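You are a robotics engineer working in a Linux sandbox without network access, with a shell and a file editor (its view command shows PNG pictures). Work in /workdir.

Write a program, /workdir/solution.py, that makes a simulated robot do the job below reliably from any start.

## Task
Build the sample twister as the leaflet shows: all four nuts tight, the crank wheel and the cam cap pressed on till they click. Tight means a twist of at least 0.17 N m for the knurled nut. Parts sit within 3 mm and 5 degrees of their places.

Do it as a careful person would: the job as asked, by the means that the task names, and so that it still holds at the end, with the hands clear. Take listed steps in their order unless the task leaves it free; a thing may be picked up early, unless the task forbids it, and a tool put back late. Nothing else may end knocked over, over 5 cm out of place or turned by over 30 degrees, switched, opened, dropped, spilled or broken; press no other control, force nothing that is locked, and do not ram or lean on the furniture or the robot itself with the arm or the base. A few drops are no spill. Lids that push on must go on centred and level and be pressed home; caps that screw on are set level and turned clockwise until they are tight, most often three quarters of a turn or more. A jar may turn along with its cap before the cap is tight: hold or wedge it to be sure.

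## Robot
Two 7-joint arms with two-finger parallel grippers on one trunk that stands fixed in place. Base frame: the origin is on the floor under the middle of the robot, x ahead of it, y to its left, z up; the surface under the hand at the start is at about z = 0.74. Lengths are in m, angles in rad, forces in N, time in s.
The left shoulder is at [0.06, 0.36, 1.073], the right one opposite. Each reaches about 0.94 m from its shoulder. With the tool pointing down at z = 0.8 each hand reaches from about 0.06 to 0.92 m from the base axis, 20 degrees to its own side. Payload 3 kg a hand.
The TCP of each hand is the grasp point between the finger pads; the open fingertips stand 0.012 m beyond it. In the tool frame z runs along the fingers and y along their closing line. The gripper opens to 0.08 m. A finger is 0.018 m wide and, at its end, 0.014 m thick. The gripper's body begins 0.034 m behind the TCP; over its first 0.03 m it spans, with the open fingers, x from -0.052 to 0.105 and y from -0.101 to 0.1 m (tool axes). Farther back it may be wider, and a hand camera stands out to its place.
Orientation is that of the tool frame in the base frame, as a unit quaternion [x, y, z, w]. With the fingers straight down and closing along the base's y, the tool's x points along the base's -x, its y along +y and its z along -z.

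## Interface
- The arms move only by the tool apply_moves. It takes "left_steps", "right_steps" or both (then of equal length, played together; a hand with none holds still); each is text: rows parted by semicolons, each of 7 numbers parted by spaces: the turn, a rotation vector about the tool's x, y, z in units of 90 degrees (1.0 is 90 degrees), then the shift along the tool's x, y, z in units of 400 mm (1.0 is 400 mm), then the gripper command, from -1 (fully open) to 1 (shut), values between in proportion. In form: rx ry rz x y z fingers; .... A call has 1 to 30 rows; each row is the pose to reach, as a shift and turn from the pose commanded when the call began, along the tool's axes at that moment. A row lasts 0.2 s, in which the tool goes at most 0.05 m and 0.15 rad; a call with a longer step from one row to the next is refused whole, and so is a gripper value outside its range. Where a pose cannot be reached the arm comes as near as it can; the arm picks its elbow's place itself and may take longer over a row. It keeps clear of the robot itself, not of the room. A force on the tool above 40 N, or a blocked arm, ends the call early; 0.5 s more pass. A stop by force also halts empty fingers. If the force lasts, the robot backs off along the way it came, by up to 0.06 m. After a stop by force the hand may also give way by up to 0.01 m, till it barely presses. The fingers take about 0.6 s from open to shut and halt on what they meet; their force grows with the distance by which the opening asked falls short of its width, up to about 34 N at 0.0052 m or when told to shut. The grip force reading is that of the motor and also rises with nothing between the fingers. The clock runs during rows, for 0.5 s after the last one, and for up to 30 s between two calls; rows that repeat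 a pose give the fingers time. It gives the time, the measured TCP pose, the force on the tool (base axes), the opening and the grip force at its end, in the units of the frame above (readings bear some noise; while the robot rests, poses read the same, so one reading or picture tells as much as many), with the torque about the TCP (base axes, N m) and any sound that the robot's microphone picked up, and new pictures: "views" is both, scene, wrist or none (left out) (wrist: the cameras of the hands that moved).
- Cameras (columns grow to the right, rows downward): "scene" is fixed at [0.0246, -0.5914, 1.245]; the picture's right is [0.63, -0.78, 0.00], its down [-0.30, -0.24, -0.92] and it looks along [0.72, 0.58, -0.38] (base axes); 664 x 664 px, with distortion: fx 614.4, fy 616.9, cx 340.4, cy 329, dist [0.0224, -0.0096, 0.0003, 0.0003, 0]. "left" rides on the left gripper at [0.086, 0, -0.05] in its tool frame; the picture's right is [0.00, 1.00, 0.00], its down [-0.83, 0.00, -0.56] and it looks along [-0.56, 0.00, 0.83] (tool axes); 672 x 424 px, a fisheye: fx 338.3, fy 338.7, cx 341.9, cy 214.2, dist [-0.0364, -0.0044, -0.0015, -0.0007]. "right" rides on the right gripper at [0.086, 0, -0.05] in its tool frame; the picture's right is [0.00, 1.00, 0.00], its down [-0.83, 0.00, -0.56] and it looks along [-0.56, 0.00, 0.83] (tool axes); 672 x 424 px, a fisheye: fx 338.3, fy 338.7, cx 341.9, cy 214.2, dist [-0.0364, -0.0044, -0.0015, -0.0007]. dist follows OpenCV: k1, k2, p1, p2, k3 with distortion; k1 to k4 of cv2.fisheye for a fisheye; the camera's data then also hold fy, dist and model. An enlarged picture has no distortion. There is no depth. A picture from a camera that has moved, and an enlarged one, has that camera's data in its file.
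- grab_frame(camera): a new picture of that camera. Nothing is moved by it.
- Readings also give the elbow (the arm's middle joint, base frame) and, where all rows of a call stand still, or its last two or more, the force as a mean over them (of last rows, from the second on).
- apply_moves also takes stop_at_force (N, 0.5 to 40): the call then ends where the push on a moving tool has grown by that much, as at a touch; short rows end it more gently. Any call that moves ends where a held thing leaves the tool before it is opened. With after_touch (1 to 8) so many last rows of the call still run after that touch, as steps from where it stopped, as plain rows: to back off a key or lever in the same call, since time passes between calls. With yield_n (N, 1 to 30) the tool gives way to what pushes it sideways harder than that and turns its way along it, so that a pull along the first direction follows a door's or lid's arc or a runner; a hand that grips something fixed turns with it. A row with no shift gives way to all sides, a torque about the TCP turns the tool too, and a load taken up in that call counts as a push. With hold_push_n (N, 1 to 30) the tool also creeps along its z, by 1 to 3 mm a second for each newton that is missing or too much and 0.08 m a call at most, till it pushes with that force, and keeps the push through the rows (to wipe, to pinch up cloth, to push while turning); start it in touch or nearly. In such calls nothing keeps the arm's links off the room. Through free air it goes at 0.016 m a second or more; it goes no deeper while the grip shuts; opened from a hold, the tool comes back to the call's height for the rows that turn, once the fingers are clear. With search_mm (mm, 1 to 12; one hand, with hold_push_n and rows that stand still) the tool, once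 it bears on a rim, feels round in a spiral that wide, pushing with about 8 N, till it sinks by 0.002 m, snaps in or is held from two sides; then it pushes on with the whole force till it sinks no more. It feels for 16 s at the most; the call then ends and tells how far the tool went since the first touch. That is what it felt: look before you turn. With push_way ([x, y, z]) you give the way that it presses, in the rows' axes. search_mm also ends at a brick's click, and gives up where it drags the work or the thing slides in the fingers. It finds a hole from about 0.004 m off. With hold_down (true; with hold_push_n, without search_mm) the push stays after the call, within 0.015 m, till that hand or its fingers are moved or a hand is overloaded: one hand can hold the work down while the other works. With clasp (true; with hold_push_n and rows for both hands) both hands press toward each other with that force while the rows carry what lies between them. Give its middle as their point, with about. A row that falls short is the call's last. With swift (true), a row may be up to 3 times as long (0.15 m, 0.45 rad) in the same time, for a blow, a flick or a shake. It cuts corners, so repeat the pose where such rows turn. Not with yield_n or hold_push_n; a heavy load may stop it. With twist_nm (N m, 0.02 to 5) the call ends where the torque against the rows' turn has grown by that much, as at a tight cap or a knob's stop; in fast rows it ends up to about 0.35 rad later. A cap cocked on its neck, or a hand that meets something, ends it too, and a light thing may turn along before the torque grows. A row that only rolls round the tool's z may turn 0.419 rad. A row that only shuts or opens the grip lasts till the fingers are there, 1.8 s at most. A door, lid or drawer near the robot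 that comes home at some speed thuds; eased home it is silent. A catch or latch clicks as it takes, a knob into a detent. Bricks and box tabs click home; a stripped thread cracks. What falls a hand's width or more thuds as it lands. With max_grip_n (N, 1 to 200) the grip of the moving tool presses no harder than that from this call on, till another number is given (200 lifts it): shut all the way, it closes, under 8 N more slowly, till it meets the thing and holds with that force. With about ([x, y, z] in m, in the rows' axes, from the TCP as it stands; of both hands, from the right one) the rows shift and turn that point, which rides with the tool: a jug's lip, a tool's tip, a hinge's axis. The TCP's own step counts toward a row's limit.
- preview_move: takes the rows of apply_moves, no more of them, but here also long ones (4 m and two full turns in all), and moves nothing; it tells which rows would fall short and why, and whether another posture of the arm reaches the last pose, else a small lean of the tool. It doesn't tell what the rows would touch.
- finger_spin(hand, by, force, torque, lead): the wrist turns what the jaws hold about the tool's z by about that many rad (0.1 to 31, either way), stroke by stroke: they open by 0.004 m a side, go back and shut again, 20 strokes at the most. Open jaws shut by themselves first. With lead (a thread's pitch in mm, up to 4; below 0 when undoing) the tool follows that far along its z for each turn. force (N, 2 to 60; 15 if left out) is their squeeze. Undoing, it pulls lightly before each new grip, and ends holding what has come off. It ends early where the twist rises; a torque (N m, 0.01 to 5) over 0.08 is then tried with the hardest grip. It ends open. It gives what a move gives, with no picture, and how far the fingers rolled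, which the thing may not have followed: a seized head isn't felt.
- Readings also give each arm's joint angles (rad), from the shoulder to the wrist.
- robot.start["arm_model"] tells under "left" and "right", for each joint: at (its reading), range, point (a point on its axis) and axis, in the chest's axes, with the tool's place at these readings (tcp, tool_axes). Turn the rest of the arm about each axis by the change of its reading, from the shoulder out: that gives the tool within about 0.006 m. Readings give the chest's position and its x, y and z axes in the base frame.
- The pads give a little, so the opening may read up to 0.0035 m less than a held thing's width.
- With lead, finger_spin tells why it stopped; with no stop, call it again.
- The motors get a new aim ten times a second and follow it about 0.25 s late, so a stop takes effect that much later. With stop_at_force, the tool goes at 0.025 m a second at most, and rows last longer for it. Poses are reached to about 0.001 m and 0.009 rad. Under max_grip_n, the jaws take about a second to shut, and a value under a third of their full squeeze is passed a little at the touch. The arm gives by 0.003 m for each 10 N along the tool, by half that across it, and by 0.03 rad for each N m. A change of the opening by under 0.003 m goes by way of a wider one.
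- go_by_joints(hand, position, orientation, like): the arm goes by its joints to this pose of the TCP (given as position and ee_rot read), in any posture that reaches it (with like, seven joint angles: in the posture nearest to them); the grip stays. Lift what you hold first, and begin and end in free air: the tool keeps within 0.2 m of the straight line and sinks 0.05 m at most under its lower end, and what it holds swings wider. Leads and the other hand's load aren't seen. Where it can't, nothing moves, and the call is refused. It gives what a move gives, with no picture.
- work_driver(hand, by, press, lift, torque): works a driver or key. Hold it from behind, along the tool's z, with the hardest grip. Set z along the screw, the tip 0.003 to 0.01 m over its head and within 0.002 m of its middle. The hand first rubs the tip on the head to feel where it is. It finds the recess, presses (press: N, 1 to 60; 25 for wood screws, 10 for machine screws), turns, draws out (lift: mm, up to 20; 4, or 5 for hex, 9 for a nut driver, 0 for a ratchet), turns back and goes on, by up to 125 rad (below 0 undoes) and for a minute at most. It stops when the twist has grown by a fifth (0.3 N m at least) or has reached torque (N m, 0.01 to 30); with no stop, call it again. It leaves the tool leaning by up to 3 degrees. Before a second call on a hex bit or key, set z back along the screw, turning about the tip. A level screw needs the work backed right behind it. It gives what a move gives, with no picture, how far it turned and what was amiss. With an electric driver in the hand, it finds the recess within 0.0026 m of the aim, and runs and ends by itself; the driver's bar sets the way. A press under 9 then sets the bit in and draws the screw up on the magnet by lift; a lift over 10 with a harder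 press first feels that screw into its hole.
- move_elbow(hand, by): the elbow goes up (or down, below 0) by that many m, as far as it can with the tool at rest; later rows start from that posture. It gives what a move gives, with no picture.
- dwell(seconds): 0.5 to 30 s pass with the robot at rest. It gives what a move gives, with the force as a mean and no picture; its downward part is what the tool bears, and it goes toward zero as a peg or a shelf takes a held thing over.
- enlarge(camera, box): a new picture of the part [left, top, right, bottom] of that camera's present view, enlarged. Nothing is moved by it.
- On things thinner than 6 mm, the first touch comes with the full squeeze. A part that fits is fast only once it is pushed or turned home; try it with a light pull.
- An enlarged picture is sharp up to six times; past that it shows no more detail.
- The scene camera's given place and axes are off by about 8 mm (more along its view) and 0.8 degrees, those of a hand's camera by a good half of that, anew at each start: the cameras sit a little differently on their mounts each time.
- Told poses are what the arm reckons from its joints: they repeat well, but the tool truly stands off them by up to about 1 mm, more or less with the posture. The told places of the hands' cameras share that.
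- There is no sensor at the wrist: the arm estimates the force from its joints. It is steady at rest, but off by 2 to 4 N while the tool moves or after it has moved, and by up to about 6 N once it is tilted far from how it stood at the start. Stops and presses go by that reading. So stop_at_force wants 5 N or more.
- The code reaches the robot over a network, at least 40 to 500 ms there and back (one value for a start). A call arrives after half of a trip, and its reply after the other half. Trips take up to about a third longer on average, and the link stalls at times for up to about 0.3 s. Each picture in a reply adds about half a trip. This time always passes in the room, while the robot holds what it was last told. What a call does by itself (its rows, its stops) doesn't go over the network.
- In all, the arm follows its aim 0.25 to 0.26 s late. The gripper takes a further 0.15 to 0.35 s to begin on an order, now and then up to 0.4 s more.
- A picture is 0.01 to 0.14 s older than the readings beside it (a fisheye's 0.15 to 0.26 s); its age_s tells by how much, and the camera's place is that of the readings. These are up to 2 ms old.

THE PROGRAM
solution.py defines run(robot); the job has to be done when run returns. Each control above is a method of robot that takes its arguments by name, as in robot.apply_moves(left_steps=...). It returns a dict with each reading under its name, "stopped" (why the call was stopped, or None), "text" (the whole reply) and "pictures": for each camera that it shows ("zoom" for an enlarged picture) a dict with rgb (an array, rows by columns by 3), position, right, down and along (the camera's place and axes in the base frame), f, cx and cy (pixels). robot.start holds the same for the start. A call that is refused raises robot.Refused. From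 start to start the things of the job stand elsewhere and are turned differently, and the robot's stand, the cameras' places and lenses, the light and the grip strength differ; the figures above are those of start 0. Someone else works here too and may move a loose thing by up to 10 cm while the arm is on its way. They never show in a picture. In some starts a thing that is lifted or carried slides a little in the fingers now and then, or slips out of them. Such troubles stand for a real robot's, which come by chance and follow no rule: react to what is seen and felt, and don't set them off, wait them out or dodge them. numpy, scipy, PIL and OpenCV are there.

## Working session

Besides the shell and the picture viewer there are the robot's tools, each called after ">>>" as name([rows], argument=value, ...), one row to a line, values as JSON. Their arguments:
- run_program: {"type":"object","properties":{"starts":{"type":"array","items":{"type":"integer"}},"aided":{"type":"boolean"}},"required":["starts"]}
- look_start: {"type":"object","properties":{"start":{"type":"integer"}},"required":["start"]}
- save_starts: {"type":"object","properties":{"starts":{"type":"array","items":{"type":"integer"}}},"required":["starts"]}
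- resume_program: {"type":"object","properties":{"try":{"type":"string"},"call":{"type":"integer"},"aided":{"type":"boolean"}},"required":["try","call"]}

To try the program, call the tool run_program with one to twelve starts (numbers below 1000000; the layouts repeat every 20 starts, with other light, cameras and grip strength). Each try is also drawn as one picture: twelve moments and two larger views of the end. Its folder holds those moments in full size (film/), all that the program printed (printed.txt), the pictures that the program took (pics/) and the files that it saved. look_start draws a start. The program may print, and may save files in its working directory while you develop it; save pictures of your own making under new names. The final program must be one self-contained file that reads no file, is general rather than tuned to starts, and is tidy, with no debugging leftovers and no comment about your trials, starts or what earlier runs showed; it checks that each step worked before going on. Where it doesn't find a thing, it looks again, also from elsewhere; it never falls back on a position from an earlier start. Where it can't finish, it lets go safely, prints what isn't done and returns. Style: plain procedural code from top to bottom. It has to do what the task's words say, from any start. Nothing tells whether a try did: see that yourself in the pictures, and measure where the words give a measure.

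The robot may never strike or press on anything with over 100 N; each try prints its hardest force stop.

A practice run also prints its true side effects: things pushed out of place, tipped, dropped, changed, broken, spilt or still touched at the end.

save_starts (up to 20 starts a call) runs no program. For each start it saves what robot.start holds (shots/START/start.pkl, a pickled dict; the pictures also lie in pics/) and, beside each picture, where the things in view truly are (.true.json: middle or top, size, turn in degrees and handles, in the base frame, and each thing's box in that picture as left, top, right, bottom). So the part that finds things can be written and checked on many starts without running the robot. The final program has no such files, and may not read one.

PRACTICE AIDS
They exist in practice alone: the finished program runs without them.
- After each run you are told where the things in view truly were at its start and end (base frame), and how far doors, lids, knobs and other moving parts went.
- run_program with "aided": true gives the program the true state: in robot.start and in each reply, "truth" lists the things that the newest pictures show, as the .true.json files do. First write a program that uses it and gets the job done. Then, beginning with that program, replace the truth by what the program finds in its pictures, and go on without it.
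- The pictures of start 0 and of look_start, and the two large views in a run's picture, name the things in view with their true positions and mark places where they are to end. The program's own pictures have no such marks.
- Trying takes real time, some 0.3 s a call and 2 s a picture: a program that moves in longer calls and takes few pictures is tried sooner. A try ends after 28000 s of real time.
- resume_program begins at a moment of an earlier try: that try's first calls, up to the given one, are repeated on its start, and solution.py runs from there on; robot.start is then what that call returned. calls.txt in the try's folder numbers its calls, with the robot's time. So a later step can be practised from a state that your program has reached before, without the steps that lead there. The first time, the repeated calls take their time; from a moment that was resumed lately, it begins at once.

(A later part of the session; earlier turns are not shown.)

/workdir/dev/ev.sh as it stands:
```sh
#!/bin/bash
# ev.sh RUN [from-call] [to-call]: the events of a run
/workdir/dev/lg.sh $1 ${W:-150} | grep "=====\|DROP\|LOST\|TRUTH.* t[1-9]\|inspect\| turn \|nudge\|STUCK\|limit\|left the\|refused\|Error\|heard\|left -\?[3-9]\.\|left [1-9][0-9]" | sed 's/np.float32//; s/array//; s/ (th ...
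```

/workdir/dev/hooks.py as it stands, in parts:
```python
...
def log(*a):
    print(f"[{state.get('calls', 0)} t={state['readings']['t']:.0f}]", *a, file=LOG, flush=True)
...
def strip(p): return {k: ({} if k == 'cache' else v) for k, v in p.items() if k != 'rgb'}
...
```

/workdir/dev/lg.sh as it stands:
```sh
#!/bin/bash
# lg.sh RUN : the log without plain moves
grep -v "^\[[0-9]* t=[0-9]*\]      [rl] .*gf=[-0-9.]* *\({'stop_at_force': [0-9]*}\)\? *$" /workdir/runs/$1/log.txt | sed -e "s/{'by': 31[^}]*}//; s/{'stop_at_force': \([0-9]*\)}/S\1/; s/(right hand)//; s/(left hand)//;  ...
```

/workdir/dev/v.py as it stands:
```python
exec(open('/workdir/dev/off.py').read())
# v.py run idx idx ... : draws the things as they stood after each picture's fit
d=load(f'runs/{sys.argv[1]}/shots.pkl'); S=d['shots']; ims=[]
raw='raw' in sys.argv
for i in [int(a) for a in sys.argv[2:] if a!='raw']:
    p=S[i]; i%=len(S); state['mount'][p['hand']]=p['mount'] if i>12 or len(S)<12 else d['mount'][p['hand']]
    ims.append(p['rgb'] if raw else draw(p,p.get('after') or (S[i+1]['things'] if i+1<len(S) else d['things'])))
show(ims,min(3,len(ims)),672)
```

>>> run_program(starts=[1,3,4,5,6,11,12,13], aided=true)

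```text
start 1: the program ran to its end; ended at 1257 s after 337 calls; force stops 0; side effects: none; picture: runs/020_start1/film.png
truly, at the start (base frame, m): twister bed middle [0.879, 0.026, 0.788], turned -69.0 degrees; bearing block middle [0.721, -0.185, 0.771], turned -90.0 degrees; bearing cover middle [0.828, -0.185, 0.76], turned -90.0 degrees; bearing block middle [0.721, -0.24, 0.771], turned -90.0 degrees; bearing cover middle [0.828, -0.24, 0.76], turned -90.0 degrees; twister shaft middle [0.631, -0.26, 0.764], turned 0.0 degrees; tailstock slide middle [0.656, 0.303, 0.781], turned -96.0 degrees; tailstock spring middle [0.659, 0.428, 0.759], turned 174.0 degrees; brass jaw middle [0.745, 0.294, 0.757], turned -96.0 degrees; cam lever middle [0.791, 0.405, 0.756], turned -96.0 degrees; knurled nut middle [0.846, -0.305, 0.757], turned -90.0 degrees; knurled nut middle [0.794, -0.305, 0.757], turned -90.0 degrees; knurled nut middle [0.846, -0.365, 0.757], turned -90.0 degrees; knurled nut middle [0.731, -0.305, 0.757], turned -90.0 degrees; red crank wheel middle [0.749, -0.383, 0.778], turned 180.0 degrees; black cam cap middle [0.82, 0.286, 0.757], turned -96.0 degrees
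truly, at the end (base frame, m): twister bed middle [0.651, 0.043, 0.788], turned -92.0 degrees; bearing block middle [0.648, -0.017, 0.778], turned -93.0 degrees; bearing cover middle [0.648, -0.017, 0.811], turned -92.0 degrees; bearing block middle [0.646, -0.082, 0.778], turned -92.0 degrees; bearing cover middle [0.646, -0.082, 0.811], turned -92.0 degrees; twister shaft middle [0.647, -0.042, 0.799], turned -2.0 degrees; tailstock slide middle [0.643, 0.135, 0.788], turned -92.0 degrees; tailstock spring middle [0.654, 0.078, 0.766], turned 178.0 degrees; brass jaw middle [0.648, 0.134, 0.8], turned -93.0 degrees; cam lever middle [0.599, 0.136, 0.802], turned -93.0 degrees; knurled nut middle [0.676, -0.083, 0.83], turned -145.0 degrees; knurled nut middle [0.618, -0.016, 0.83], turned -148.0 degrees; knurled nut middle [0.616, -0.081, 0.83], turned -147.0 degrees; knurled nut middle [0.678, -0.018, 0.83], turned -99.0 degrees; red crank wheel middle [0.644, -0.134, 0.799], turned 178.0 degrees; black cam cap middle [0.625, 0.135, 0.818], turned -80.0 degrees
The twister is built.
1449 s 201 MB

start 3: the program ran to its end; ended at 1345 s after 381 calls; force stops 0; side effects: none; picture: runs/020_start3/film.png
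truly, at the start (base frame, m): twister bed middle [0.844, 0.041, 0.788], turned -102.0 degrees; bearing block middle [0.716, -0.184, 0.771], turned -87.0 degrees; bearing cover middle [0.823, -0.178, 0.76], turned -87.0 degrees; bearing block middle [0.719, -0.239, 0.771], turned -87.0 degrees; bearing cover middle [0.826, -0.233, 0.76], turned -87.0 degrees; twister shaft middle [0.63, -0.264, 0.764], turned 3.0 degrees; tailstock slide middle [0.661, 0.294, 0.781], turned -87.0 degrees; tailstock spring middle [0.645, 0.418, 0.759], turned -177.0 degrees; brass jaw middle [0.751, 0.298, 0.757], turned -87.0 degrees; cam lever middle [0.779, 0.415, 0.756], turned -87.0 degrees; knurled nut middle [0.848, -0.297, 0.757], turned -87.0 degrees; knurled nut middle [0.796, -0.3, 0.757], turned -87.0 degrees; knurled nut middle [0.851, -0.357, 0.757], turned -87.0 degrees; knurled nut middle [0.733, -0.303, 0.757], turned -87.0 degrees; red crank wheel middle [0.756, -0.38, 0.778], turned -177.0 degrees; black cam cap middle [0.826, 0.302, 0.757], turned -87.0 degrees
truly, at the end (base frame, m): twister bed middle [0.647, 0.039, 0.788], turned -104.0 degrees; bearing block middle [0.632, -0.019, 0.778], turned -104.0 degrees; bearing cover middle [0.632, -0.019, 0.811], turned -104.0 degrees; bearing block middle [0.617, -0.082, 0.778], turned -104.0 degrees; bearing cover middle [0.617, -0.082, 0.811], turned -104.0 degrees; twister shaft middle [0.627, -0.043, 0.799], turned -14.0 degrees; tailstock slide middle [0.658, 0.132, 0.788], turned -104.0 degrees; tailstock spring middle [0.654, 0.075, 0.766], turned -13.0 degrees; brass jaw middle [0.661, 0.131, 0.8], turned -104.0 degrees; cam lever middle [0.615, 0.142, 0.802], turned -105.0 degrees; knurled nut middle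 [0.646, -0.089, 0.83], turned -129.0 degrees; knurled nut middle [0.603, -0.012, 0.83], turned -148.0 degrees; knurled nut middle [0.588, -0.075, 0.83], turned -142.0 degrees; knurled nut middle [0.661, -0.026, 0.83], turned -101.0 degrees; red crank wheel middle [0.605, -0.132, 0.799], turned 166.0 degrees; black cam cap middle [0.64, 0.136, 0.818], turned -86.0 degrees
The twister is built.
1425 s 205 MB

start 4: the program ran to its end; ended at 1294 s after 349 calls; force stops 0; side effects: none; picture: runs/020_start4/film.png
truly, at the start (base frame, m): twister bed middle [0.844, 0.067, 0.788], turned -94.0 degrees; bearing block middle [0.721, -0.185, 0.771], turned -90.0 degrees; bearing cover middle [0.828, -0.185, 0.76], turned -90.0 degrees; bearing block middle [0.721, -0.24, 0.771], turned -90.0 degrees; bearing cover middle [0.828, -0.24, 0.76], turned -90.0 degrees; twister shaft middle [0.631, -0.26, 0.764], turned 0.0 degrees; tailstock slide middle [0.656, 0.31, 0.781], turned -90.0 degrees; tailstock spring middle [0.647, 0.435, 0.759], turned 180.0 degrees; brass jaw middle [0.746, 0.31, 0.757], turned -90.0 degrees; cam lever middle [0.781, 0.425, 0.756], turned -90.0 degrees; knurled nut middle [0.846, -0.305, 0.757], turned -90.0 degrees; knurled nut middle [0.794, -0.305, 0.757], turned -90.0 degrees; knurled nut middle [0.846, -0.365, 0.757], turned -90.0 degrees; knurled nut middle [0.731, -0.305, 0.757], turned -90.0 degrees; red crank wheel middle [0.749, -0.383, 0.778], turned 180.0 degrees; black cam cap middle [0.821, 0.31, 0.757], turned -90.0 degrees
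truly, at the end (base frame, m): twister bed middle [0.646, 0.053, 0.788], turned -92.0 degrees; bearing block middle [0.643, -0.007, 0.778], turned -93.0 degrees; bearing cover middle [0.643, -0.007, 0.811], turned -93.0 degrees; bearing block middle [0.64, -0.072, 0.778], turned -93.0 degrees; bearing cover middle [0.64, -0.072, 0.811], turned -93.0 degrees; twister shaft middle [0.642, -0.032, 0.799], turned -2.0 degrees; tailstock slide middle [0.638, 0.144, 0.788], turned -92.0 degrees; tailstock spring middle [0.647, 0.089, 0.766], turned 178.0 degrees; brass jaw middle [0.642, 0.144, 0.8], turned -93.0 degrees; cam lever middle [0.594, 0.147, 0.802], turned -94.0 degrees; knurled nut middle [0.67, -0.073, 0.83], turned -143.0 degrees; knurled nut middle [0.613, -0.006, 0.83], turned -117.0 degrees; knurled nut middle [0.61, -0.071, 0.83], turned -142.0 degrees; knurled nut middle [0.673, -0.008, 0.83], turned -101.0 degrees; red crank wheel middle [0.638, -0.124, 0.799], turned 178.0 degrees; black cam cap middle [0.62, 0.145, 0.818], turned -78.0 degrees
The twister is built.
1460 s 229 MB

start 5: the program ran to its end; ended at 1195 s after 376 calls; force stops 0; side effects: none; picture: runs/020_start5/film.png
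truly, at the start (base frame, m): twister bed middle [0.827, 0.038, 0.788], turned -101.0 degrees; bearing block middle [0.719, -0.179, 0.771], turned -93.0 degrees; bearing cover middle [0.825, -0.184, 0.76], turned -93.0 degrees; bearing block middle [0.716, -0.234, 0.771], turned -93.0 degrees; bearing cover middle [0.823, -0.239, 0.76], turned -93.0 degrees; twister shaft middle [0.625, -0.249, 0.764], turned -3.0 degrees; tailstock slide middle [0.655, 0.287, 0.781], turned -92.0 degrees; tailstock spring middle [0.649, 0.412, 0.759], turned 178.0 degrees; brass jaw middle [0.745, 0.284, 0.757], turned -92.0 degrees; cam lever middle [0.783, 0.398, 0.756], turned -92.0 degrees; knurled nut middle [0.837, -0.305, 0.757], turned -93.0 degrees; knurled nut middle [0.785, -0.302, 0.757], turned -93.0 degrees; knurled nut middle [0.834, -0.365, 0.757], turned -93.0 degrees; knurled nut middle [0.722, -0.299, 0.757], turned -93.0 degrees; red crank wheel middle [0.737, -0.378, 0.778], turned 177.0 degrees; black cam cap middle [0.82, 0.282, 0.757], turned -92.0 degrees
truly, at the end (base frame, m): twister bed middle [0.646, 0.029, 0.788], turned -92.0 degrees; bearing block middle [0.644, -0.031, 0.778], turned -92.0 degrees; bearing cover middle [0.644, -0.031, 0.811], turned -92.0 degrees; bearing block middle [0.642, -0.096, 0.778], turned -92.0 degrees; bearing cover middle [0.641, -0.096, 0.811], turned -92.0 degrees; twister shaft middle [0.643, -0.056, 0.799], turned -1.0 degrees; tailstock slide middle [0.639, 0.121, 0.788], turned -92.0 degrees; tailstock spring middle [0.648, 0.066, 0.766], turned 178.0 degrees; brass jaw middle [0.642, 0.122, 0.8], turned -92.0 degrees; cam lever middle [0.594, 0.124, 0.802], turned -93.0 degrees; knurled nut middle [0.672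, -0.097, 0.83], turned -146.0 degrees; knurled nut middle [0.614, -0.03, 0.83], turned -146.0 degrees; knurled nut middle [0.612, -0.095, 0.83], turned -148.0 degrees; knurled nut middle [0.674, -0.032, 0.83], turned 169.0 degrees; red crank wheel middle [0.641, -0.148, 0.799], turned 178.0 degrees; black cam cap middle [0.62, 0.122, 0.818], turned -79.0 degrees
The twister is built.
1424 s 224 MB

start 6: the program ran to its end; ended at 1227 s after 360 calls; force stops 0; side effects: none; picture: runs/020_start6/film.png
truly, at the start (base frame, m): twister bed middle [0.866, 0.038, 0.788], turned -96.0 degrees; bearing block middle [0.73, -0.177, 0.771], turned -96.0 degrees; bearing cover middle [0.837, -0.188, 0.76], turned -96.0 degrees; bearing block middle [0.724, -0.232, 0.771], turned -96.0 degrees; bearing cover middle [0.831, -0.243, 0.76], turned -96.0 degrees; twister shaft middle [0.633, -0.242, 0.764], turned -6.0 degrees; tailstock slide middle [0.652, 0.285, 0.781], turned -90.0 degrees; tailstock spring middle [0.643, 0.41, 0.759], turned 180.0 degrees; brass jaw middle [0.742, 0.285, 0.757], turned -90.0 degrees; cam lever middle [0.777, 0.399, 0.756], turned -90.0 degrees; knurled nut middle [0.842, -0.31, 0.757], turned -96.0 degrees; knurled nut middle [0.79, -0.304, 0.757], turned -96.0 degrees; knurled nut middle [0.836, -0.369, 0.757], turned -96.0 degrees; knurled nut middle [0.728, -0.298, 0.757], turned -96.0 degrees; red crank wheel middle [0.738, -0.377, 0.778], turned 174.0 degrees; black cam cap middle [0.817, 0.284, 0.757], turned -90.0 degrees
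truly, at the end (base frame, m): twister bed middle [0.641, 0.035, 0.788], turned -107.0 degrees; bearing block middle [0.625, -0.023, 0.778], turned -107.0 degrees; bearing cover middle [0.624, -0.022, 0.811], turned 73.0 degrees; bearing block middle [0.606, -0.085, 0.778], turned -107.0 degrees; bearing cover middle [0.606, -0.085, 0.811], turned -107.0 degrees; twister shaft middle [0.617, -0.046, 0.799], turned -17.0 degrees; tailstock slide middle [0.657, 0.127, 0.788], turned -107.0 degrees; tailstock spring middle [0.653, 0.07, 0.766], turned 163.0 degrees; brass jaw middle [0.661, 0.126, 0.8], turned -107.0 degrees; cam lever middle [0.615, 0.14, 0.802], turned -106.0 degrees; knurled nut middle [0.635, -0.094, 0.83], turned -142.0 degrees; knurled nut middle [0.596, -0.014, 0.83], turned -159.0 degrees; knurled nut middle [0.577, -0.077, 0.83], turned -173.0 degrees; knurled nut middle [0.653, -0.031, 0.83], turned 157.0 degrees; red crank wheel middle [0.591, -0.134, 0.799], turned -15.0 degrees; black cam cap middle [0.639, 0.132, 0.818], turned -92.0 degrees
The twister is built.
1389 s 207 MB

start 11: the program ran to its end; ended at 1166 s after 352 calls; force stops 0; side effects: none; picture: runs/020_start11/film.png
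truly, at the start (base frame, m): twister bed middle [0.833, 0.066, 0.788], turned -102.0 degrees; bearing block middle [0.726, -0.177, 0.771], turned -95.0 degrees; bearing cover middle [0.833, -0.186, 0.76], turned -95.0 degrees; bearing block middle [0.722, -0.232, 0.771], turned -95.0 degrees; bearing cover middle [0.828, -0.241, 0.76], turned -95.0 degrees; twister shaft middle [0.63, -0.245, 0.764], turned -5.0 degrees; tailstock slide middle [0.653, 0.312, 0.781], turned -91.0 degrees; tailstock spring middle [0.646, 0.437, 0.759], turned 179.0 degrees; brass jaw middle [0.743, 0.311, 0.757], turned -91.0 degrees; cam lever middle [0.779, 0.425, 0.756], turned -91.0 degrees; knurled nut middle [0.841, -0.307, 0.757], turned -95.0 degrees; knurled nut middle [0.789, -0.303, 0.757], turned -95.0 degrees; knurled nut middle [0.836, -0.367, 0.757], turned -95.0 degrees; knurled nut middle [0.727, -0.298, 0.757], turned -95.0 degrees; red crank wheel middle [0.739, -0.377, 0.778], turned 175.0 degrees; black cam cap middle [0.818, 0.31, 0.757], turned -91.0 degrees
truly, at the end (base frame, m): twister bed middle [0.645, 0.057, 0.788], turned -93.0 degrees; bearing block middle [0.642, -0.002, 0.778], turned -93.0 degrees; bearing cover middle [0.642, -0.003, 0.811], turned -93.0 degrees; bearing block middle [0.639, -0.068, 0.778], turned -93.0 degrees; bearing cover middle [0.639, -0.068, 0.811], turned -93.0 degrees; twister shaft middle [0.641, -0.027, 0.799], turned -3.0 degrees; tailstock slide middle [0.638, 0.151, 0.788], turned -93.0 degrees; tailstock spring middle [0.646, 0.095, 0.766], turned -3.0 degrees; brass jaw middle [0.642, 0.151, 0.8], turned -93.0 degrees; cam lever middle [0.594, 0.153, 0.802], turned -93.0 degrees; knurled nut middle [0.669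, -0.069, 0.83], turned -146.0 degrees; knurled nut middle [0.612, -0.001, 0.83], turned -146.0 degrees; knurled nut middle [0.609, -0.066, 0.83], turned -159.0 degrees; knurled nut middle [0.672, -0.004, 0.83], turned 169.0 degrees; red crank wheel middle [0.637, -0.119, 0.799], turned 177.0 degrees; black cam cap middle [0.62, 0.151, 0.818], turned -80.0 degrees
The twister is built.
1382 s 224 MB

start 12: the program ran to its end; ended at 1165 s after 359 calls; force stops 0; side effects: none; picture: runs/020_start12/film.png
truly, at the start (base frame, m): twister bed middle [0.818, 0.041, 0.788], turned -79.0 degrees; bearing block middle [0.711, -0.175, 0.771], turned -90.0 degrees; bearing cover middle [0.818, -0.174, 0.76], turned -90.0 degrees; bearing block middle [0.712, -0.23, 0.771], turned -90.0 degrees; bearing cover middle [0.819, -0.229, 0.76], turned -90.0 degrees; twister shaft middle [0.622, -0.25, 0.764], turned 0.0 degrees; tailstock slide middle [0.654, 0.289, 0.781], turned -88.0 degrees; tailstock spring middle [0.642, 0.414, 0.759], turned -178.0 degrees; brass jaw middle [0.744, 0.292, 0.757], turned -88.0 degrees; cam lever middle [0.776, 0.408, 0.756], turned -88.0 degrees; knurled nut middle [0.837, -0.294, 0.757], turned -90.0 degrees; knurled nut middle [0.785, -0.294, 0.757], turned -90.0 degrees; knurled nut middle [0.838, -0.354, 0.757], turned -90.0 degrees; knurled nut middle [0.722, -0.295, 0.757], turned -90.0 degrees; red crank wheel middle [0.741, -0.372, 0.778], turned -180.0 degrees; black cam cap middle [0.819, 0.294, 0.757], turned -88.0 degrees
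truly, at the end (base frame, m): twister bed middle [0.647, 0.039, 0.788], turned -93.0 degrees; bearing block middle [0.643, -0.021, 0.778], turned -93.0 degrees; bearing cover middle [0.643, -0.021, 0.811], turned -93.0 degrees; bearing block middle [0.64, -0.086, 0.778], turned -93.0 degrees; bearing cover middle [0.64, -0.086, 0.811], turned -93.0 degrees; twister shaft middle [0.642, -0.045, 0.8], turned -2.0 degrees; tailstock slide middle [0.64, 0.132, 0.788], turned -93.0 degrees; tailstock spring middle [0.65, 0.076, 0.766], turned 177.0 degrees; brass jaw middle [0.644, 0.132, 0.8], turned -93.0 degrees; cam lever middle [0.597, 0.134, 0.802], turned -93.0 degrees; knurled nut middle [0.67, -0.087, 0.83], turned -131.0 degrees; knurled nut middle [0.613, -0.019, 0.83], turned -148.0 degrees; knurled nut middle [0.61, -0.084, 0.83], turned -141.0 degrees; knurled nut middle [0.673, -0.022, 0.83], turned -98.0 degrees; red crank wheel middle [0.638, -0.137, 0.8], turned 177.0 degrees; black cam cap middle [0.622, 0.133, 0.818], turned -77.0 degrees
The twister is built.
1359 s 217 MB

start 13: the program ran to its end; ended at 1076 s after 529 calls; force stops 0; side effects: none; picture: runs/020_start13/film.png
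truly, at the start (base frame, m): twister bed middle [0.841, 0.031, 0.788], turned -95.0 degrees; bearing block middle [0.731, -0.182, 0.771], turned -94.0 degrees; bearing cover middle [0.838, -0.19, 0.76], turned -94.0 degrees; bearing block middle [0.727, -0.237, 0.771], turned -94.0 degrees; bearing cover middle [0.833, -0.244, 0.76], turned -94.0 degrees; twister shaft middle [0.635, -0.25, 0.764], turned -5.0 degrees; tailstock slide middle [0.684, 0.28, 0.781], turned -81.0 degrees; tailstock spring middle [0.656, 0.402, 0.759], turned -171.0 degrees; brass jaw middle [0.773, 0.294, 0.757], turned -81.0 degrees; cam lever middle [0.79, 0.412, 0.756], turned -81.0 degrees; knurled nut middle [0.847, -0.311, 0.757], turned -94.0 degrees; knurled nut middle [0.795, -0.307, 0.757], turned -94.0 degrees; knurled nut middle [0.842, -0.37, 0.757], turned -94.0 degrees; knurled nut middle [0.732, -0.302, 0.757], turned -94.0 degrees; red crank wheel middle [0.744, -0.381, 0.778], turned 176.0 degrees; black cam cap middle [0.847, 0.305, 0.757], turned -81.0 degrees
truly, at the end (base frame, m): twister bed middle [0.645, 0.027, 0.788], turned -92.0 degrees; bearing block middle [0.803, -0.21, 0.759], turned -96.0 degrees; bearing cover middle [0.888, -0.191, 0.758], turned -90.0 degrees; bearing block middle [0.727, -0.239, 0.771], turned -94.0 degrees; bearing cover middle [0.833, -0.244, 0.76], turned -94.0 degrees; twister shaft middle [0.635, -0.25, 0.764], turned -5.0 degrees; tailstock slide middle [0.684, 0.28, 0.781], turned -81.0 degrees; tailstock spring middle [0.656, 0.402, 0.759], turned -171.0 degrees; brass jaw middle [0.773, 0.294, 0.757], turned -81.0 degrees; cam lever middle [0.79, 0.412, 0.756], turned -81.0 degrees; knurled nut middle [0.847,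 -0.311, 0.757], turned -94.0 degrees; knurled nut middle [0.795, -0.307, 0.757], turned -94.0 degrees; knurled nut middle [0.842, -0.37, 0.757], turned -94.0 degrees; knurled nut middle [0.732, -0.302, 0.757], turned -94.0 degrees; red crank wheel middle [0.744, -0.381, 0.778], turned 176.0 degrees; black cam cap middle [0.847, 0.305, 0.757], turned -81.0 degrees
Stopped: a block is not to be found. Not fitted: block, block, shaft, cover, cover, nut, nut, nut, nut, wheel, slide, spring, jaw, lever, cap.
983 s 236 MB
```

```bash
cd /workdir && dev/lg.sh 020_start13 190 | sed -n '/=====/,$p' | head -50; for s in 1 3 4 5 6 11 12; do echo "-- $s"; dev/ev.sh 020_start$s | grep -v "=====" | cut -c1-140 | head -12; done
```

```text
[52 t=126] ===== block
[55 t=135] picture 15 right
[55 t=135] close block(730.8,-181.5,749.5,85.7|0.94)
[60 t=144] r [642.7 -33.7 898.9] yaw=-2.1 F=[-0.7, -0.6, -0.2] w=0.0 gf=34.8 row 8 : the held thing left the tool; the commanded pose i
[60 t=144] LOST block
[62 t=148] TRUTH block(726, -205, 759) y-80 t90
[63 t=148] picture 16 right
[65 t=152] picture 17 right
[67 t=156] picture 18 right
[67 t=156] spots [642.7 -33.7 760. ] []
[69 t=160] picture 19 right
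[71 t=163] picture 20 right
[73 t=166] picture 21 right
[73 t=166] spots [642.7 -33.7 760. ] []
[76 t=177] picture 22 right
[78 t=181] picture 23 right
[80 t=185] picture 24 right
[80 t=185] spots [660. -80. 760.] [array([ 710.21, -199.46, 762.22]), array([ 772.61, -201.21, 755.64])]
[82 t=188] picture 25 right
[84 t=192] picture 26 right
[86 t=196] picture 27 right
[86 t=196] inspect [ 710.21 -199.46 762.22] ('block(727.3,-183.8,758.6,-92.9|0.96)', np.float32(0.95), array([-1. , 0. , 0.01]))
[86 t=196] nudge right [ 663.13 -205.73 759.83] [40. -0. -0.] 90 0
[92 t=220] TRUTH block(768, -204, 759) y-92 t90; cover(852, -189, 760) y-90 t0
[93 t=220] picture 28 right
[95 t=224] picture 29 right
[97 t=228] picture 30 right
[97 t=228] spots [ 766.18 -205.73 760. ] [array([ 764.35, -204.98, 765.93]), array([ 881.25, -184.77, 757.69]), array([ 817. , -218.79, 748.65])]
[99 t=230] picture 31 right
[101 t=234] picture 32 right
[103 t=238] picture 33 right
[103 t=238] inspect [ 764.35 -204.98 765.93] ('block(768.6,-182.1,758.6,-90.3|0.91)', np.float32(0.9), array([-1., -0., 0.]))
[103 t=238] nudge right [ 706.32 -178.37 752.83] [ 36.96 -15.31 -0. ] 0 0
[109 t=262] TRUTH block(803, -210, 759) y-96 t90; cover(888, -191, 758) y-90 t9
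[110 t=262] picture 34 right
[112 t=266] picture 35 right
[114 t=270] picture 36 right
[114 t=270] spots [ 805.36 -219.4 760. ] [array([ 802.33, -213.24, 766.27]), array([ 908.53, -192.5 , 760.66]), array([ 726.64, -250.1 , 776.83])]
[116 t=273] picture 37 right
[118 t=277] picture 38 right
[120 t=281] picture 39 right
[120 t=281] inspect [ 802.33 -213.24 766.27] None
[121 t=285] r [ 857.3 -241.6 904. ] yaw=70.0 F=[-0.3, -0.9, 0.2] w=0.0 gf=34.8 {'right hand out of reach, approached as far as the arm can': 'row 3 (row 3: the arm is stretched; short by 0.0
[122 t=285] picture 40 right
[123 t=287] r [ 856.4 -234. 904.1] yaw=59.3 F=[0.1, -0.3, -0.4] w=0.0 gf=35.0 {'right hand out of reach, approached as far as the arm can': 'row 2 (row 2: the arm is stretched; short by 0.00
[124 t=287] picture 41 right
[125 t=288] r [ 855.8 -231.7 903.9] yaw=55.3 F=[-0.3, -0.4, -1.0] w=0.0 gf=34.3 {'right hand out of reach, approached as far as the arm can': 'row 1 (row 1: the arm is stretched; short by 0.
[126 t=288] picture 42 right
[126 t=288] inspect [ 908.53 -192.5 760.66] None
[128 t=294] picture 43 right
-- 1
[71 t=165] TRUTH block(649, -17, 887) y-92 t1
[107 t=234] TRUTH shaft(648, -42, 846) y-17 t90
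[115 t=245] TRUTH shaft(648, -42, 800) y-2 t90
[124 t=262] TRUTH cover(649, -17, 873) y-92 t1
[141 t=290] TRUTH cover(647, -81, 874) y-93 t1
[198 t=704] TRUTH nut(675, -82, 860) y-117 t1
[238 t=1082] TRUTH wheel(644, -98, 881) y-179 t90
[245 t=1094] r [ 644.5 -118.6 805.9] yaw=87.4 F=[-1.4, -1.3, -2.8] w=56.8 gf=42.1 S12 {'heard': 'snap'} row 8 : chg
[247 t=1097] TRUTH wheel(644, -134, 799) y178 t90
[257 t=1118] TRUTH slide(645, 116, 835) y-93 t1
[274 t=1146] TRUTH spring(718, 79, 831) y-120 t88
[283 t=1166] TRUTH spring(654, 78, 766) y178 t90
-- 3
[81 t=187] TRUTH block(617, -82, 888) y-104 t1
[99 t=222] TRUTH shaft(625, -44, 844) y-61 t89
[107 t=233] TRUTH shaft(627, -44, 800) y-13 t90
[116 t=249] TRUTH cover(634, -21, 875) y-103 t1
[185 t=687] turn right 24.4 pick [ 0. 0. -1. 846.31 -301.72 763.67] place [ -0. -0. -1. 738. -198.46 763.5 ] [0. 0. 1.]
[201 t=718] inspect [ 740. -195. 756.42] ('nut(740.5,-195.9,749.8,-161.2|0.97)', (0.97), ([-0., 0., 1.]))
[209 t=736] TRUTH nut(646, -88, 859) y-106 t1
[221 t=916] turn right 24.4 pick [ 0. 0. -1. 849.62 -362. 763.67] place [ -0. -0. -1. 738. -198.46 763.5 ] [0. 0. 1.]
[237 t=948] inspect [ 740. -195. 756.42] ('nut(740.2,-194.3,749.6,-83.0|0.97)', (0.97), ([ 0., -0., 1.]))
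[265 t=1161] TRUTH wheel(611, -98, 881) y163 t90
[272 t=1172] r [ 608.7 -118.2 805.5] yaw=76.0 F=[-1.7, -0.2, -1.7] w=57.0 gf=37.6 S12 {'heard': 'snap'} row 8 : chg
[274 t=1175] TRUTH wheel(605, -132, 799) y166 t90
-- 4
[79 t=187] TRUTH block(640, -71, 886) y-92 t1
[97 t=223] TRUTH shaft(641, -32, 846) y-17 t90
[105 t=235] TRUTH shaft(643, -32, 800) y-3 t90
[114 t=252] TRUTH cover(644, -7, 874) y-93 t1
[131 t=282] TRUTH cover(640, -72, 873) y-92 t1
[166 t=500] LOST nut
[178 t=524] inspect [ 819.43 -237.31 758.72] ('nut(818.7,-237.5,749.5,-168.5|0.95)', (0.95), ([-0., -0., 1.]))
[206 t=733] TRUTH nut(668, -73, 858) y-116 t1
[229 t=925] TRUTH nut(608, -72, 858) y-113 t1
[249 t=1115] TRUTH wheel(639, -89, 881) y178 t90
[256 t=1127] r [ 638.7 -108.2 804.4] yaw=87.6 F=[0.2, -3.7, -2.0] w=56.8 gf=39.9 S12 {'heard': 'snap'} row 7 : chg
[258 t=1130] TRUTH wheel(638, -124, 799) y178 t90
-- 5
[60 t=120] TRUTH block(645, -30, 887) y-92 t1
[78 t=147] TRUTH block(643, -96, 885) y-92 t1
[96 t=177] TRUTH shaft(644, -56, 847) y81 t91
[104 t=186] TRUTH shaft(643, -57, 800) y-2 t90
[112 t=197] LOST cover
[113 t=198] r [ 825.3 -183.6 793. ] yaw=-3.0 F=[-2.0, -1.8, 0.8] w=0.0 gf=24.4 row 1 : the held thing left the tool
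[125 t=216] inspect [ 826.1 -184.23 764.89] ('cover(824.9,-183.1,748.7,-93.0|0.96)', (0.95), ([-0.01, 0. , 1. ]))
[133 t=231] TRUTH cover(643, -31, 872) y-92 t1
[150 t=254] TRUTH cover(643, -95, 874) y-92 t1
[187 t=457] TRUTH nut(615, -29, 861) y-114 t1
[247 t=999] TRUTH wheel(640, -113, 882) y169 t91
[254 t=1009] r [ 640.3 -131.5 805. ] yaw=88.4 F=[-2.2, -1.4, -3.3] w=56.8 gf=35.3 S12 {'heard': 'snap'} row 8 : chg
-- 6
[73 t=162] TRUTH block(623, -21, 885) y-106 t1
[91 t=191] TRUTH block(607, -86, 887) y-106 t1
[109 t=223] TRUTH shaft(618, -47, 845) y-116 t90
[117 t=233] TRUTH shaft(618, -47, 800) y-16 t90
[118 t=233] turn right 20 pick [ 0.11 -0.01 -0.99 837.21 -188.94 767.43] place [ -0.05 -0.09 -0.99 770.1 -59.82 758.99] [0. 0. 1.]
[134 t=265] inspect [770. -60. 751.] ('cover(769.6,-60.0,740.0,150.0|0.94)', (0.94), ([-0., -0., 1.]))
[256 t=1067] TRUTH wheel(601, -101, 881) y159 t90
[263 t=1078] r [ 595.8 -119.7 804.7] yaw=73.2 F=[0.1, -1.1, -1.2] w=56.9 gf=35.1 S12 {'heard': 'snap'} row 8 : chg
[265 t=1081] TRUTH wheel(591, -134, 799) y156 t90
[285 t=1112] TRUTH slide(658, 127, 788) y-107 t0; wheel(591, -134, 799) y-14 t90
[294 t=1127] TRUTH spring(715, 52, 828) y169 t89
[303 t=1146] TRUTH spring(653, 70, 766) y163 t90
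-- 11
[78 t=159] TRUTH block(641, -67, 887) y-93 t1
[96 t=188] TRUTH shaft(643, -26, 845) y9 t90
[104 t=198] TRUTH shaft(641, -28, 800) y-2 t90
[105 t=198] turn right 20 pick [ 0.11 -0.01 -0.99 833.5 -185.43 767.44] place [ 0.1 -0. -0.99 724.79 -180. 767.99] [0. 0. 1.]
[112 t=210] r [ 771.1 -181.1 927.1] yaw=-1.8 F=[0.0, -0.2, -0.4] w=0.0 gf=21.5 row 8 : the held thing left the tool
[112 t=210] LOST cover
[125 t=229] inspect [ 816.86 -182.88 764.03] ('cover(817.6,-181.9,748.8,-95.9|0.94)', (0.94), ([0., 0., 1.]))
[190 t=482] TRUTH nut(612, 0, 859) y-115 t1
[210 t=661] TRUTH nut(669, -68, 860) y-114 t1
[250 t=1020] TRUTH wheel(637, -83, 880) y-176 t90
[257 t=1029] r [ 637.3 -104. 805.2] yaw=86.8 F=[-0.1, -3.4, -2.6] w=57.2 gf=28.0 S12 {'heard': 'snap'} row 8 : chg
[259 t=1032] TRUTH wheel(637, -119, 799) y177 t90
-- 12
[47 t=104] r [669. -70.3 815.8] yaw=-85.4 F=[-0.7, -1.3, -1.4] w=0.0 gf=14.3 row 19 : the held thing left the tool
[68 t=146] LOST block
[81 t=166] inspect [ 715.09 -171.9 770.52] ('block(712.7,-171.7,749.3,90.3|0.97)', (0.96), ([0., 0., 1.]))
[125 t=240] TRUTH shaft(642, -47, 847) y47 t90
[133 t=250] TRUTH shaft(643, -46, 800) y-3 t90
[142 t=264] TRUTH cover(644, -21, 873) y-93 t1
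[176 t=312] TRUTH nut(675, -23, 858) y-72 t2
[187 t=474] TRUTH shaft(643, -46, 800) y178 t90; nut(674, -22, 830) y-98 t0
[196 t=488] TRUTH nut(615, -19, 860) y-109 t1
[207 t=649] TRUTH shaft(643, -46, 800) y-7 t90; nut(614, -19, 830) y-148 t0
[216 t=662] TRUTH nut(670, -87, 857) y-107 t1
[236 t=838] TRUTH nut(609, -84, 858) y-114 t2
```

```bash
cd /workdir && for s in 1 12 5; do echo "-- $s"; grep "finger_spin" runs/020_start$s/log.txt | sed "s/{'by': 31, 'force': 22, //; s/'lead': 1.0}//; s/F=\[[^]]*\]//; s/  */ /g" | cut -c1-260; done
```

```text
-- 1
[165 t=389] finger_spin r [679.8 -18.3 840.4] yaw=-92.9 M=[0.06, 0.07, 0.02] w=35.9 gf=0.0 'torque': 0.3, {'fingers rolled': 17.279, 'strokes': 7} 
[166 t=451] finger_spin r [680. -18. 837.2] yaw=-93.3 M=[0.15, -0.04, 0.02] w=35.9 gf=0.1 'torque': 0.3, {'fingers rolled': 15.708, 'strokes': 6} 
[167 t=487] finger_spin r [680.5 -17.7 836.5] yaw=8.4 M=[0.15, 0.18, -0.02] w=36.3 gf=0.1 'torque': 0.3, {'fingers rolled': 5.358, 'strokes': 4} the twist at the wrist rose to the torque asked for
[185 t=578] finger_spin r [619.8 -16.8 841.8] yaw=-92.6 M=[0.0, 0.26, -0.05] w=35.9 gf=0.1 'torque': 0.3, {'fingers rolled': 17.279, 'strokes': 7} 
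[186 t=640] finger_spin r [619.7 -16. 839.3] yaw=-93.3 M=[-0.05, -0.1, -0.16] w=35.9 gf=0.1 'torque': 0.3, {'fingers rolled': 15.708, 'strokes': 6} 
[187 t=684] finger_spin r [619.8 -16.1 839.3] yaw=10.3 M=[0.15, 0.08, -0.09] w=36.5 gf=0.1 'torque': 0.3, {'fingers rolled': 5.236, 'strokes': 5} the twist at the wrist rose to the torque asked for
[205 t=774] finger_spin r [676.4 -83. 840.1] yaw=-103.4 M=[0.19, 0.23, -0.07] w=35.9 gf=0.1 'torque': 0.3, {'fingers rolled': 17.453, 'strokes': 7} 
[206 t=835] finger_spin r [676.3 -82.7 837.7] yaw=-103.6 M=[0.13, 0.06, -0.06] w=35.9 gf=0.0 'torque': 0.3, {'fingers rolled': 15.708, 'strokes': 6} 
[207 t=872] finger_spin r [675.9 -83.4 836.8] yaw=1.1 M=[0.29, 0.19, -0.05] w=35.9 gf=0.0 'torque': 0.3, {'fingers rolled': 5.428, 'strokes': 4} the twist at the wrist rose to the torque asked for
[225 t=963] finger_spin r [616.4 -80.6 841.5] yaw=-103.2 M=[-0.06, 0.09, -0.04] w=36.7 gf=0.2 'torque': 0.3, {'fingers rolled': 17.453, 'strokes': 7} 
[226 t=1025] finger_spin r [616.3 -80.8 839.6] yaw=-103.5 M=[0.19, 0.06, -0.03] w=35.6 gf=0.1 'torque': 0.3, {'fingers rolled': 15.708, 'strokes': 6} 
[227 t=1061] finger_spin r [616.1 -81.1 838.5] yaw=7.9 M=[0.15, 0.17, -0.01] w=36.1 gf=0.0 'torque': 0.3, {'fingers rolled': 5.253, 'strokes': 4} the twist at the wrist rose to the torque asked for
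-- 12
[183 t=378] finger_spin r [675. -21.7 841. ] yaw=-94.1 M=[0.07, -0.14, 0.03] w=36.0 gf=0.0 'torque': 0.2145, {'fingers rolled': 17.279, 'strokes': 7} 
[184 t=447] finger_spin r [674.9 -22. 838.3] yaw=-95.2 M=[0.2, -0.04, 0.02] w=36.0 gf=0.1 'torque': 0.2145, {'fingers rolled': 18.85, 'strokes': 7} 
[185 t=471] finger_spin r [675.2 -21.9 838.1] yaw=12.9 M=[0.13, -0.26, -0.06] w=36.0 gf=0.0 'torque': 0.2145, {'fingers rolled': 1.885, 'strokes': 3} the twist at the wrist rose to the torque asked for
[203 t=553] finger_spin r [614.9 -19. 840. ] yaw=-92.3 M=[0.3, -0.04, -0.02] w=35.7 gf=0.0 'torque': 0.2178, {'fingers rolled': 17.279, 'strokes': 7} 
[204 t=622] finger_spin r [615.2 -19.4 837.3] yaw=-93.1 M=[0.16, -0.03, -0.01] w=36.0 gf=0.1 'torque': 0.2178, {'fingers rolled': 18.85, 'strokes': 7} 
[205 t=646] finger_spin r [615.3 -18.7 836.9] yaw=8.3 M=[0.29, -0.12, 0.14] w=36.0 gf=0.1 'torque': 0.2178, {'fingers rolled': 2.321, 'strokes': 3} the twist at the wrist rose to the torque asked for
[223 t=730] finger_spin r [671.4 -86.5 840.8] yaw=-103.4 M=[0.22, -0.5, 0.07] w=36.8 gf=0.1 'torque': 0.2178, {'fingers rolled': 17.453, 'strokes': 7} 
[224 t=798] finger_spin r [671.3 -87.1 836.7] yaw=-103.6 M=[0.27, -0.31, 0.0] w=35.7 gf=0.1 'torque': 0.2178, {'fingers rolled': 18.85, 'strokes': 7} 
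[225 t=821] finger_spin r [671. -87.1 836.3] yaw=26.9 M=[0.11, -0.01, -0.04] w=36.0 gf=0.1 'torque': 0.2178, {'fingers rolled': 1.763, 'strokes': 3} the twist at the wrist rose to the torque asked for
[244 t=905] finger_spin r [611.2 -83.9 841.8] yaw=-103.1 M=[0.13, -0.04, -0.13] w=36.0 gf=0.0 'torque': 0.22219999999999998, {'fingers rolled': 17.453, 'strokes': 7} 
[245 t=974] finger_spin r [610.7 -82.9 839. ] yaw=-103.6 M=[0.23, -0.26, 0.02] w=36.0 gf=0.2 'torque': 0.22219999999999998, {'fingers rolled': 18.85, 'strokes': 7} 
[246 t=997] finger_spin r [611.2 -83.7 839.2] yaw=17.2 M=[0.34, -0.15, -0.04] w=35.7 gf=0.0 'torque': 0.22219999999999998, {'fingers rolled': 1.78, 'strokes': 3} the twist at the wrist rose to the torque asked for
-- 5
[174 t=346] finger_spin r [674.5 -32.3 839.8] yaw=-92.3 M=[-0.05, -0.31, -0.03] w=36.0 gf=0.1 'torque': 0.3, {'fingers rolled': 17.279, 'strokes': 7} 
[175 t=406] finger_spin r [674.3 -31.5 836.9] yaw=-92.6 M=[-0.05, 0.02, -0.13] w=35.7 gf=0.0 'torque': 0.3, {'fingers rolled': 15.708, 'strokes': 6} 
[176 t=440] finger_spin r [674.2 -31.7 835.9] yaw=6.9 M=[0.09, -0.39, -0.12] w=36.2 gf=0.1 'torque': 0.3, {'fingers rolled': 5.236, 'strokes': 4} the twist at the wrist rose to the torque asked for
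[194 t=524] finger_spin r [614. -28.6 841.4] yaw=-102.2 M=[-0.09, -0.09, -0.15] w=35.7 gf=0.0 'torque': 0.3, {'fingers rolled': 17.453, 'strokes': 7} 
[195 t=584] finger_spin r [614.3 -28.8 839.3] yaw=-102.9 M=[-0.11, -0.39, -0.04] w=35.7 gf=0.1 'torque': 0.3, {'fingers rolled': 15.708, 'strokes': 6} 
[196 t=619] finger_spin r [613.7 -29.9 838.1] yaw=6.7 M=[-0.18, -0.03, 0.0] w=36.2 gf=0.0 'torque': 0.3, {'fingers rolled': 5.236, 'strokes': 4} the twist at the wrist rose to the torque asked for
[214 t=702] finger_spin r [671.7 -97. 839.3] yaw=-102.8 M=[-0.21, -0.12, 0.09] w=35.7 gf=0.0 'torque': 0.3, {'fingers rolled': 17.453, 'strokes': 7} 
[215 t=762] finger_spin r [671.6 -96.6 837.3] yaw=-103.7 M=[-0.05, -0.39, -0.19] w=35.7 gf=0.1 'torque': 0.3, {'fingers rolled': 15.708, 'strokes': 6} 
[216 t=796] finger_spin r [671.5 -96.7 836.5] yaw=5.5 M=[-0.02, -0.06, 0.13] w=36.5 gf=0.0 'torque': 0.3, {'fingers rolled': 5.341, 'strokes': 4} the twist at the wrist rose to the torque asked for
[234 t=880] finger_spin r [611.2 -95.1 839.1] yaw=-103.1 M=[0.22, -0.18, -0.23] w=36.0 gf=0.0 'torque': 0.3, {'fingers rolled': 17.453, 'strokes': 7} 
[235 t=940] finger_spin r [611.3 -94.8 836.4] yaw=-103.6 M=[-0.16, -0.23, -0.1] w=35.7 gf=0.0 'torque': 0.3, {'fingers rolled': 15.708, 'strokes': 6} 
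[236 t=982] finger_spin r [610.9 -94.8 836. ] yaw=9.6 M=[0.19, -0.32, -0.01] w=36.8 gf=0.1 'torque': 0.3, {'fingers rolled': 5.236, 'strokes': 5} the twist at the wrist rose to the torque asked for
```

```bash
cd /workdir && cat > dev/slid.py <<'E'
import sys,re,glob
for f in sorted(glob.glob(f'/workdir/runs/{sys.argv[1]}_*/log.txt')):
    for l in open(f):
        if '] sight ' in l:
            v=[float(x) for x in re.search(r'slid \[([^\]]*)\]',l)[1].split()]; s=float(re.search(r'\|([0-9.]+)\)',l)[1])
            if max(map(abs,v[:3]))>2 or max(map(abs,v[3:]))>3.6 or s<0.55: print(f.split('/')[3],l[:150].rstrip())
        if '] check ' in l:
            v=[float(x) for x in re.search(r'\[([^\]]*)\]$',l.strip())[1].split()]; s=float(re.search(r'\|([0-9.]+)\)',l)[1])
            if max(map(abs,v[:3]))>1.5 or max(map(abs,v[3:]))>2.5 or s<0.55: print(f.split('/')[3],l[:150].rstrip())
        if "] left " in l and float(l.split('left ')[1].split()[0])>1.5: print(f.split('/')[3],l[:150].rstrip())
E
python3 dev/slid.py 020; cat shots/0/pics/*scene.true.json 2>/dev/null | head -c 600; ls runs/020_start12 | grep -v shot; ls runs/020_start12/pics | tail -3
```

```text
020_start1 [275 t=1146] sight spring(718.1,77.6,831.8,87.2|0.49) bed(651.1,42.3,740.7,-92.4|0.80) slid [ 1.63  0.2  -1.51  0.   -1.36  0.09] base [ 0.16  0.5   0
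020_start1 [284 t=1166] check spring(653.3,76.5,766.8,87.5|0.27) bed(650.2,41.7,741.3,-92.5|0.69) [-0.92 -1.59 -0.26  0.15 -0.13 -0.02]
020_start1 [301 t=1194] check jaw(647.0,133.1,793.9,87.1|0.46) slide(643.1,133.6,756.6,-92.9|0.86) [-0.15  0.31  1.21 -0.27 -0.46  0.03]
020_start11 [151 t=268] sight cover(639.9,-66.2,860.1,86.7|0.90) bed(645.3,57.8,741.4,-92.7|0.73) slid [ 0.02  0.46  3.37  0.09 -0.11  0.43] base [ 0.51  0.37  0.
020_start11 [260 t=1032] check wheel(637.5,-98.2,800.2,-92.9|0.74) bed(645.6,54.9,740.4,-93.0|0.74) [-1.8  -0.01  0.48 -0.83 -0.68  0.09]
020_start11 [287 t=1074] sight spring(710.7,91.4,829.4,87.3|0.39) bed(644.8,58.3,741.1,-92.6|0.76) slid [ 0.75 -0.1  -0.45  0.   -1.38 -0.03] base [-0.16  0.66  0
020_start11 [296 t=1091] check spring(646.5,95.1,766.7,87.5|0.39) bed(644.0,57.7,741.0,-92.6|0.82) [ 1.74 -0.92 -0.11  0.1  -0.42  0.19]
020_start12 [243 t=844] left 2.3 off aim [ 0.04 -0.12 -2.3  -0.05  0.02 -0.39]
020_start12 [296 t=1072] sight spring(713.4,71.3,825.6,86.8|0.37) bed(645.9,38.5,741.2,-93.1|0.84) slid [ 0.4  -0.15 -0.03  0.   -2.13 -0.08] base [ 0.91 -0.42  1
020_start12 [305 t=1089] check spring(648.3,74.2,767.3,87.9|0.40) bed(645.4,37.8,741.5,-92.9|0.84) [ 0.73 -1.15 -0.03  0.23 -0.09  0.82]
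020_start12 [348 t=1151] sight cap(623.7,130.8,837.6,11.6|0.71) slide(638.9,131.0,756.7,-93.5|0.73) slid [-2.07 -0.15  0.26 -0.01 -1.33  0.  ] base [-0.18 -0.13
020_start3 [275 t=1175] check wheel(609.7,-112.8,800.4,-104.1|0.71) bed(647.1,37.6,740.4,-104.1|0.69) [ 0.15  0.29  0.13 -4.86 -0.46  0.  ]
020_start3 [302 t=1224] sight spring(718.7,60.0,830.8,76.0|0.38) bed(647.5,39.7,740.8,-103.5|0.79) slid [ 0.58  0.06 -1.39  0.   -1.74  0.07] base [0.16 0.77 0.1
020_start3 [311 t=1243] check spring(656.0,74.6,766.7,76.7|0.39) bed(646.6,39.7,741.2,-103.6|0.75) [ 0.33 -0.96 -0.29  0.11  0.03  0.24]
020_start3 [329 t=1272] check jaw(661.7,130.9,793.4,76.1|0.48) slide(657.9,131.8,756.5,-104.2|0.77) [ 0.01  0.3   0.9  -1.19  0.02  0.29]
020_start3 [361 t=1324] left 10.4 off aim [  0.62  -0.69 -10.38   0.25   0.13   0.07]
020_start4 [68 t=169] left 2.4 off aim [-0.19 -0.35 -2.42  0.24 -0.27  0.13]
020_start4 [286 t=1181] sight spring(714.1,87.3,829.1,87.7|0.38) bed(645.4,52.5,741.0,-92.1|0.81) slid [ 0.87 -0.1  -1.31  0.   -2.03 -0.01] base [ 0.64  0.15  0
020_start4 [295 t=1201] check spring(646.8,87.8,766.8,87.2|0.39) bed(644.6,52.3,741.3,-92.1|0.77) [-0.31 -0.88 -0.32  0.17  0.3  -0.69]
020_start4 [338 t=1276] sight cap(621.3,143.5,836.4,11.7|0.77) slide(637.1,143.0,756.5,-92.9|0.73) slid [-2.26 -0.73  1.12 -0.15 -0.78 -0.  ] base [ 0.8  -0.27
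020_start5 [313 t=1104] sight spring(711.7,62.9,828.5,87.8|0.33) bed(645.5,30.1,740.8,-91.9|0.79) slid [-0.44 -0.05 -0.09  0.    0.83 -0.03] base [ 0.1   0.17 -0
020_start5 [322 t=1121] check spring(646.7,66.0,767.7,88.1|0.39) bed(644.9,29.4,741.5,-92.0|0.76) [ 0.81 -0.56  0.46  0.15  0.82  0.09]
020_start5 [371 t=1188] left 2.4 off aim [-0.61 -0.4  -2.36 -0.36  0.29 -0.05]
020_start6 [266 t=1081] check wheel(597.4,-114.2,799.9,-106.9|0.71) bed(641.7,32.2,740.0,-106.6|0.67) [-2.15 -0.5   0.78 -1.97 -0.6  -0.31]
020_start6 [295 t=1127] sight spring(714.9,51.8,829.2,73.7|0.38) bed(641.8,35.2,741.3,-106.3|0.75) slid [ 0.93  0.06 -2.03  0.   -1.68  0.05] base [0.21 0.06 1.1
020_start6 [304 t=1146] check spring(651.9,69.8,766.8,74.5|0.40) bed(640.6,35.0,741.5,-106.3|0.80) [ 0.77 -1.13 -0.51  0.12 -0.35  0.79]
{"time_s": 0.0, "things": [{"name": "twister bed", "centre": [0.826, 0.053, 0.788], "size": [0.29, 0.104, 0.096], "yaw": -104.0, "tilt": 0, "foot_top_z": [0.74, 0.836], "box": [279, 330, 418, 410]}, {"name": "bearing block", "centre": [0.721, -0.187, 0.771], "size": [0.02, 0.084, 0.044], "yaw": -90.0, "tilt": 0, "foot_top_z": [0.749, 0.793], "box": [403, 398, 446, 450]}, {"name": "bearing cover", "centre": [0.828, -0.187, 0.76], "size": [0.02, 0.084, 0.022], "yaw": -90.0, "tilt": 0, "foot_top_z": [0.749, 0.771], "box": [445, 386, 478, 421]}, {"name": "bearing block", "centre": [0.721, -0.242, calls.txt
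film
film.png
log.txt
pics
printed.txt
solution.py
394_zoom.png
404_zoom.json
404_zoom.png
```

```bash
cd /workdir && python3 dev/v.py 020_start13 25 26 27 37 38 39
```

```text
(no output)
```

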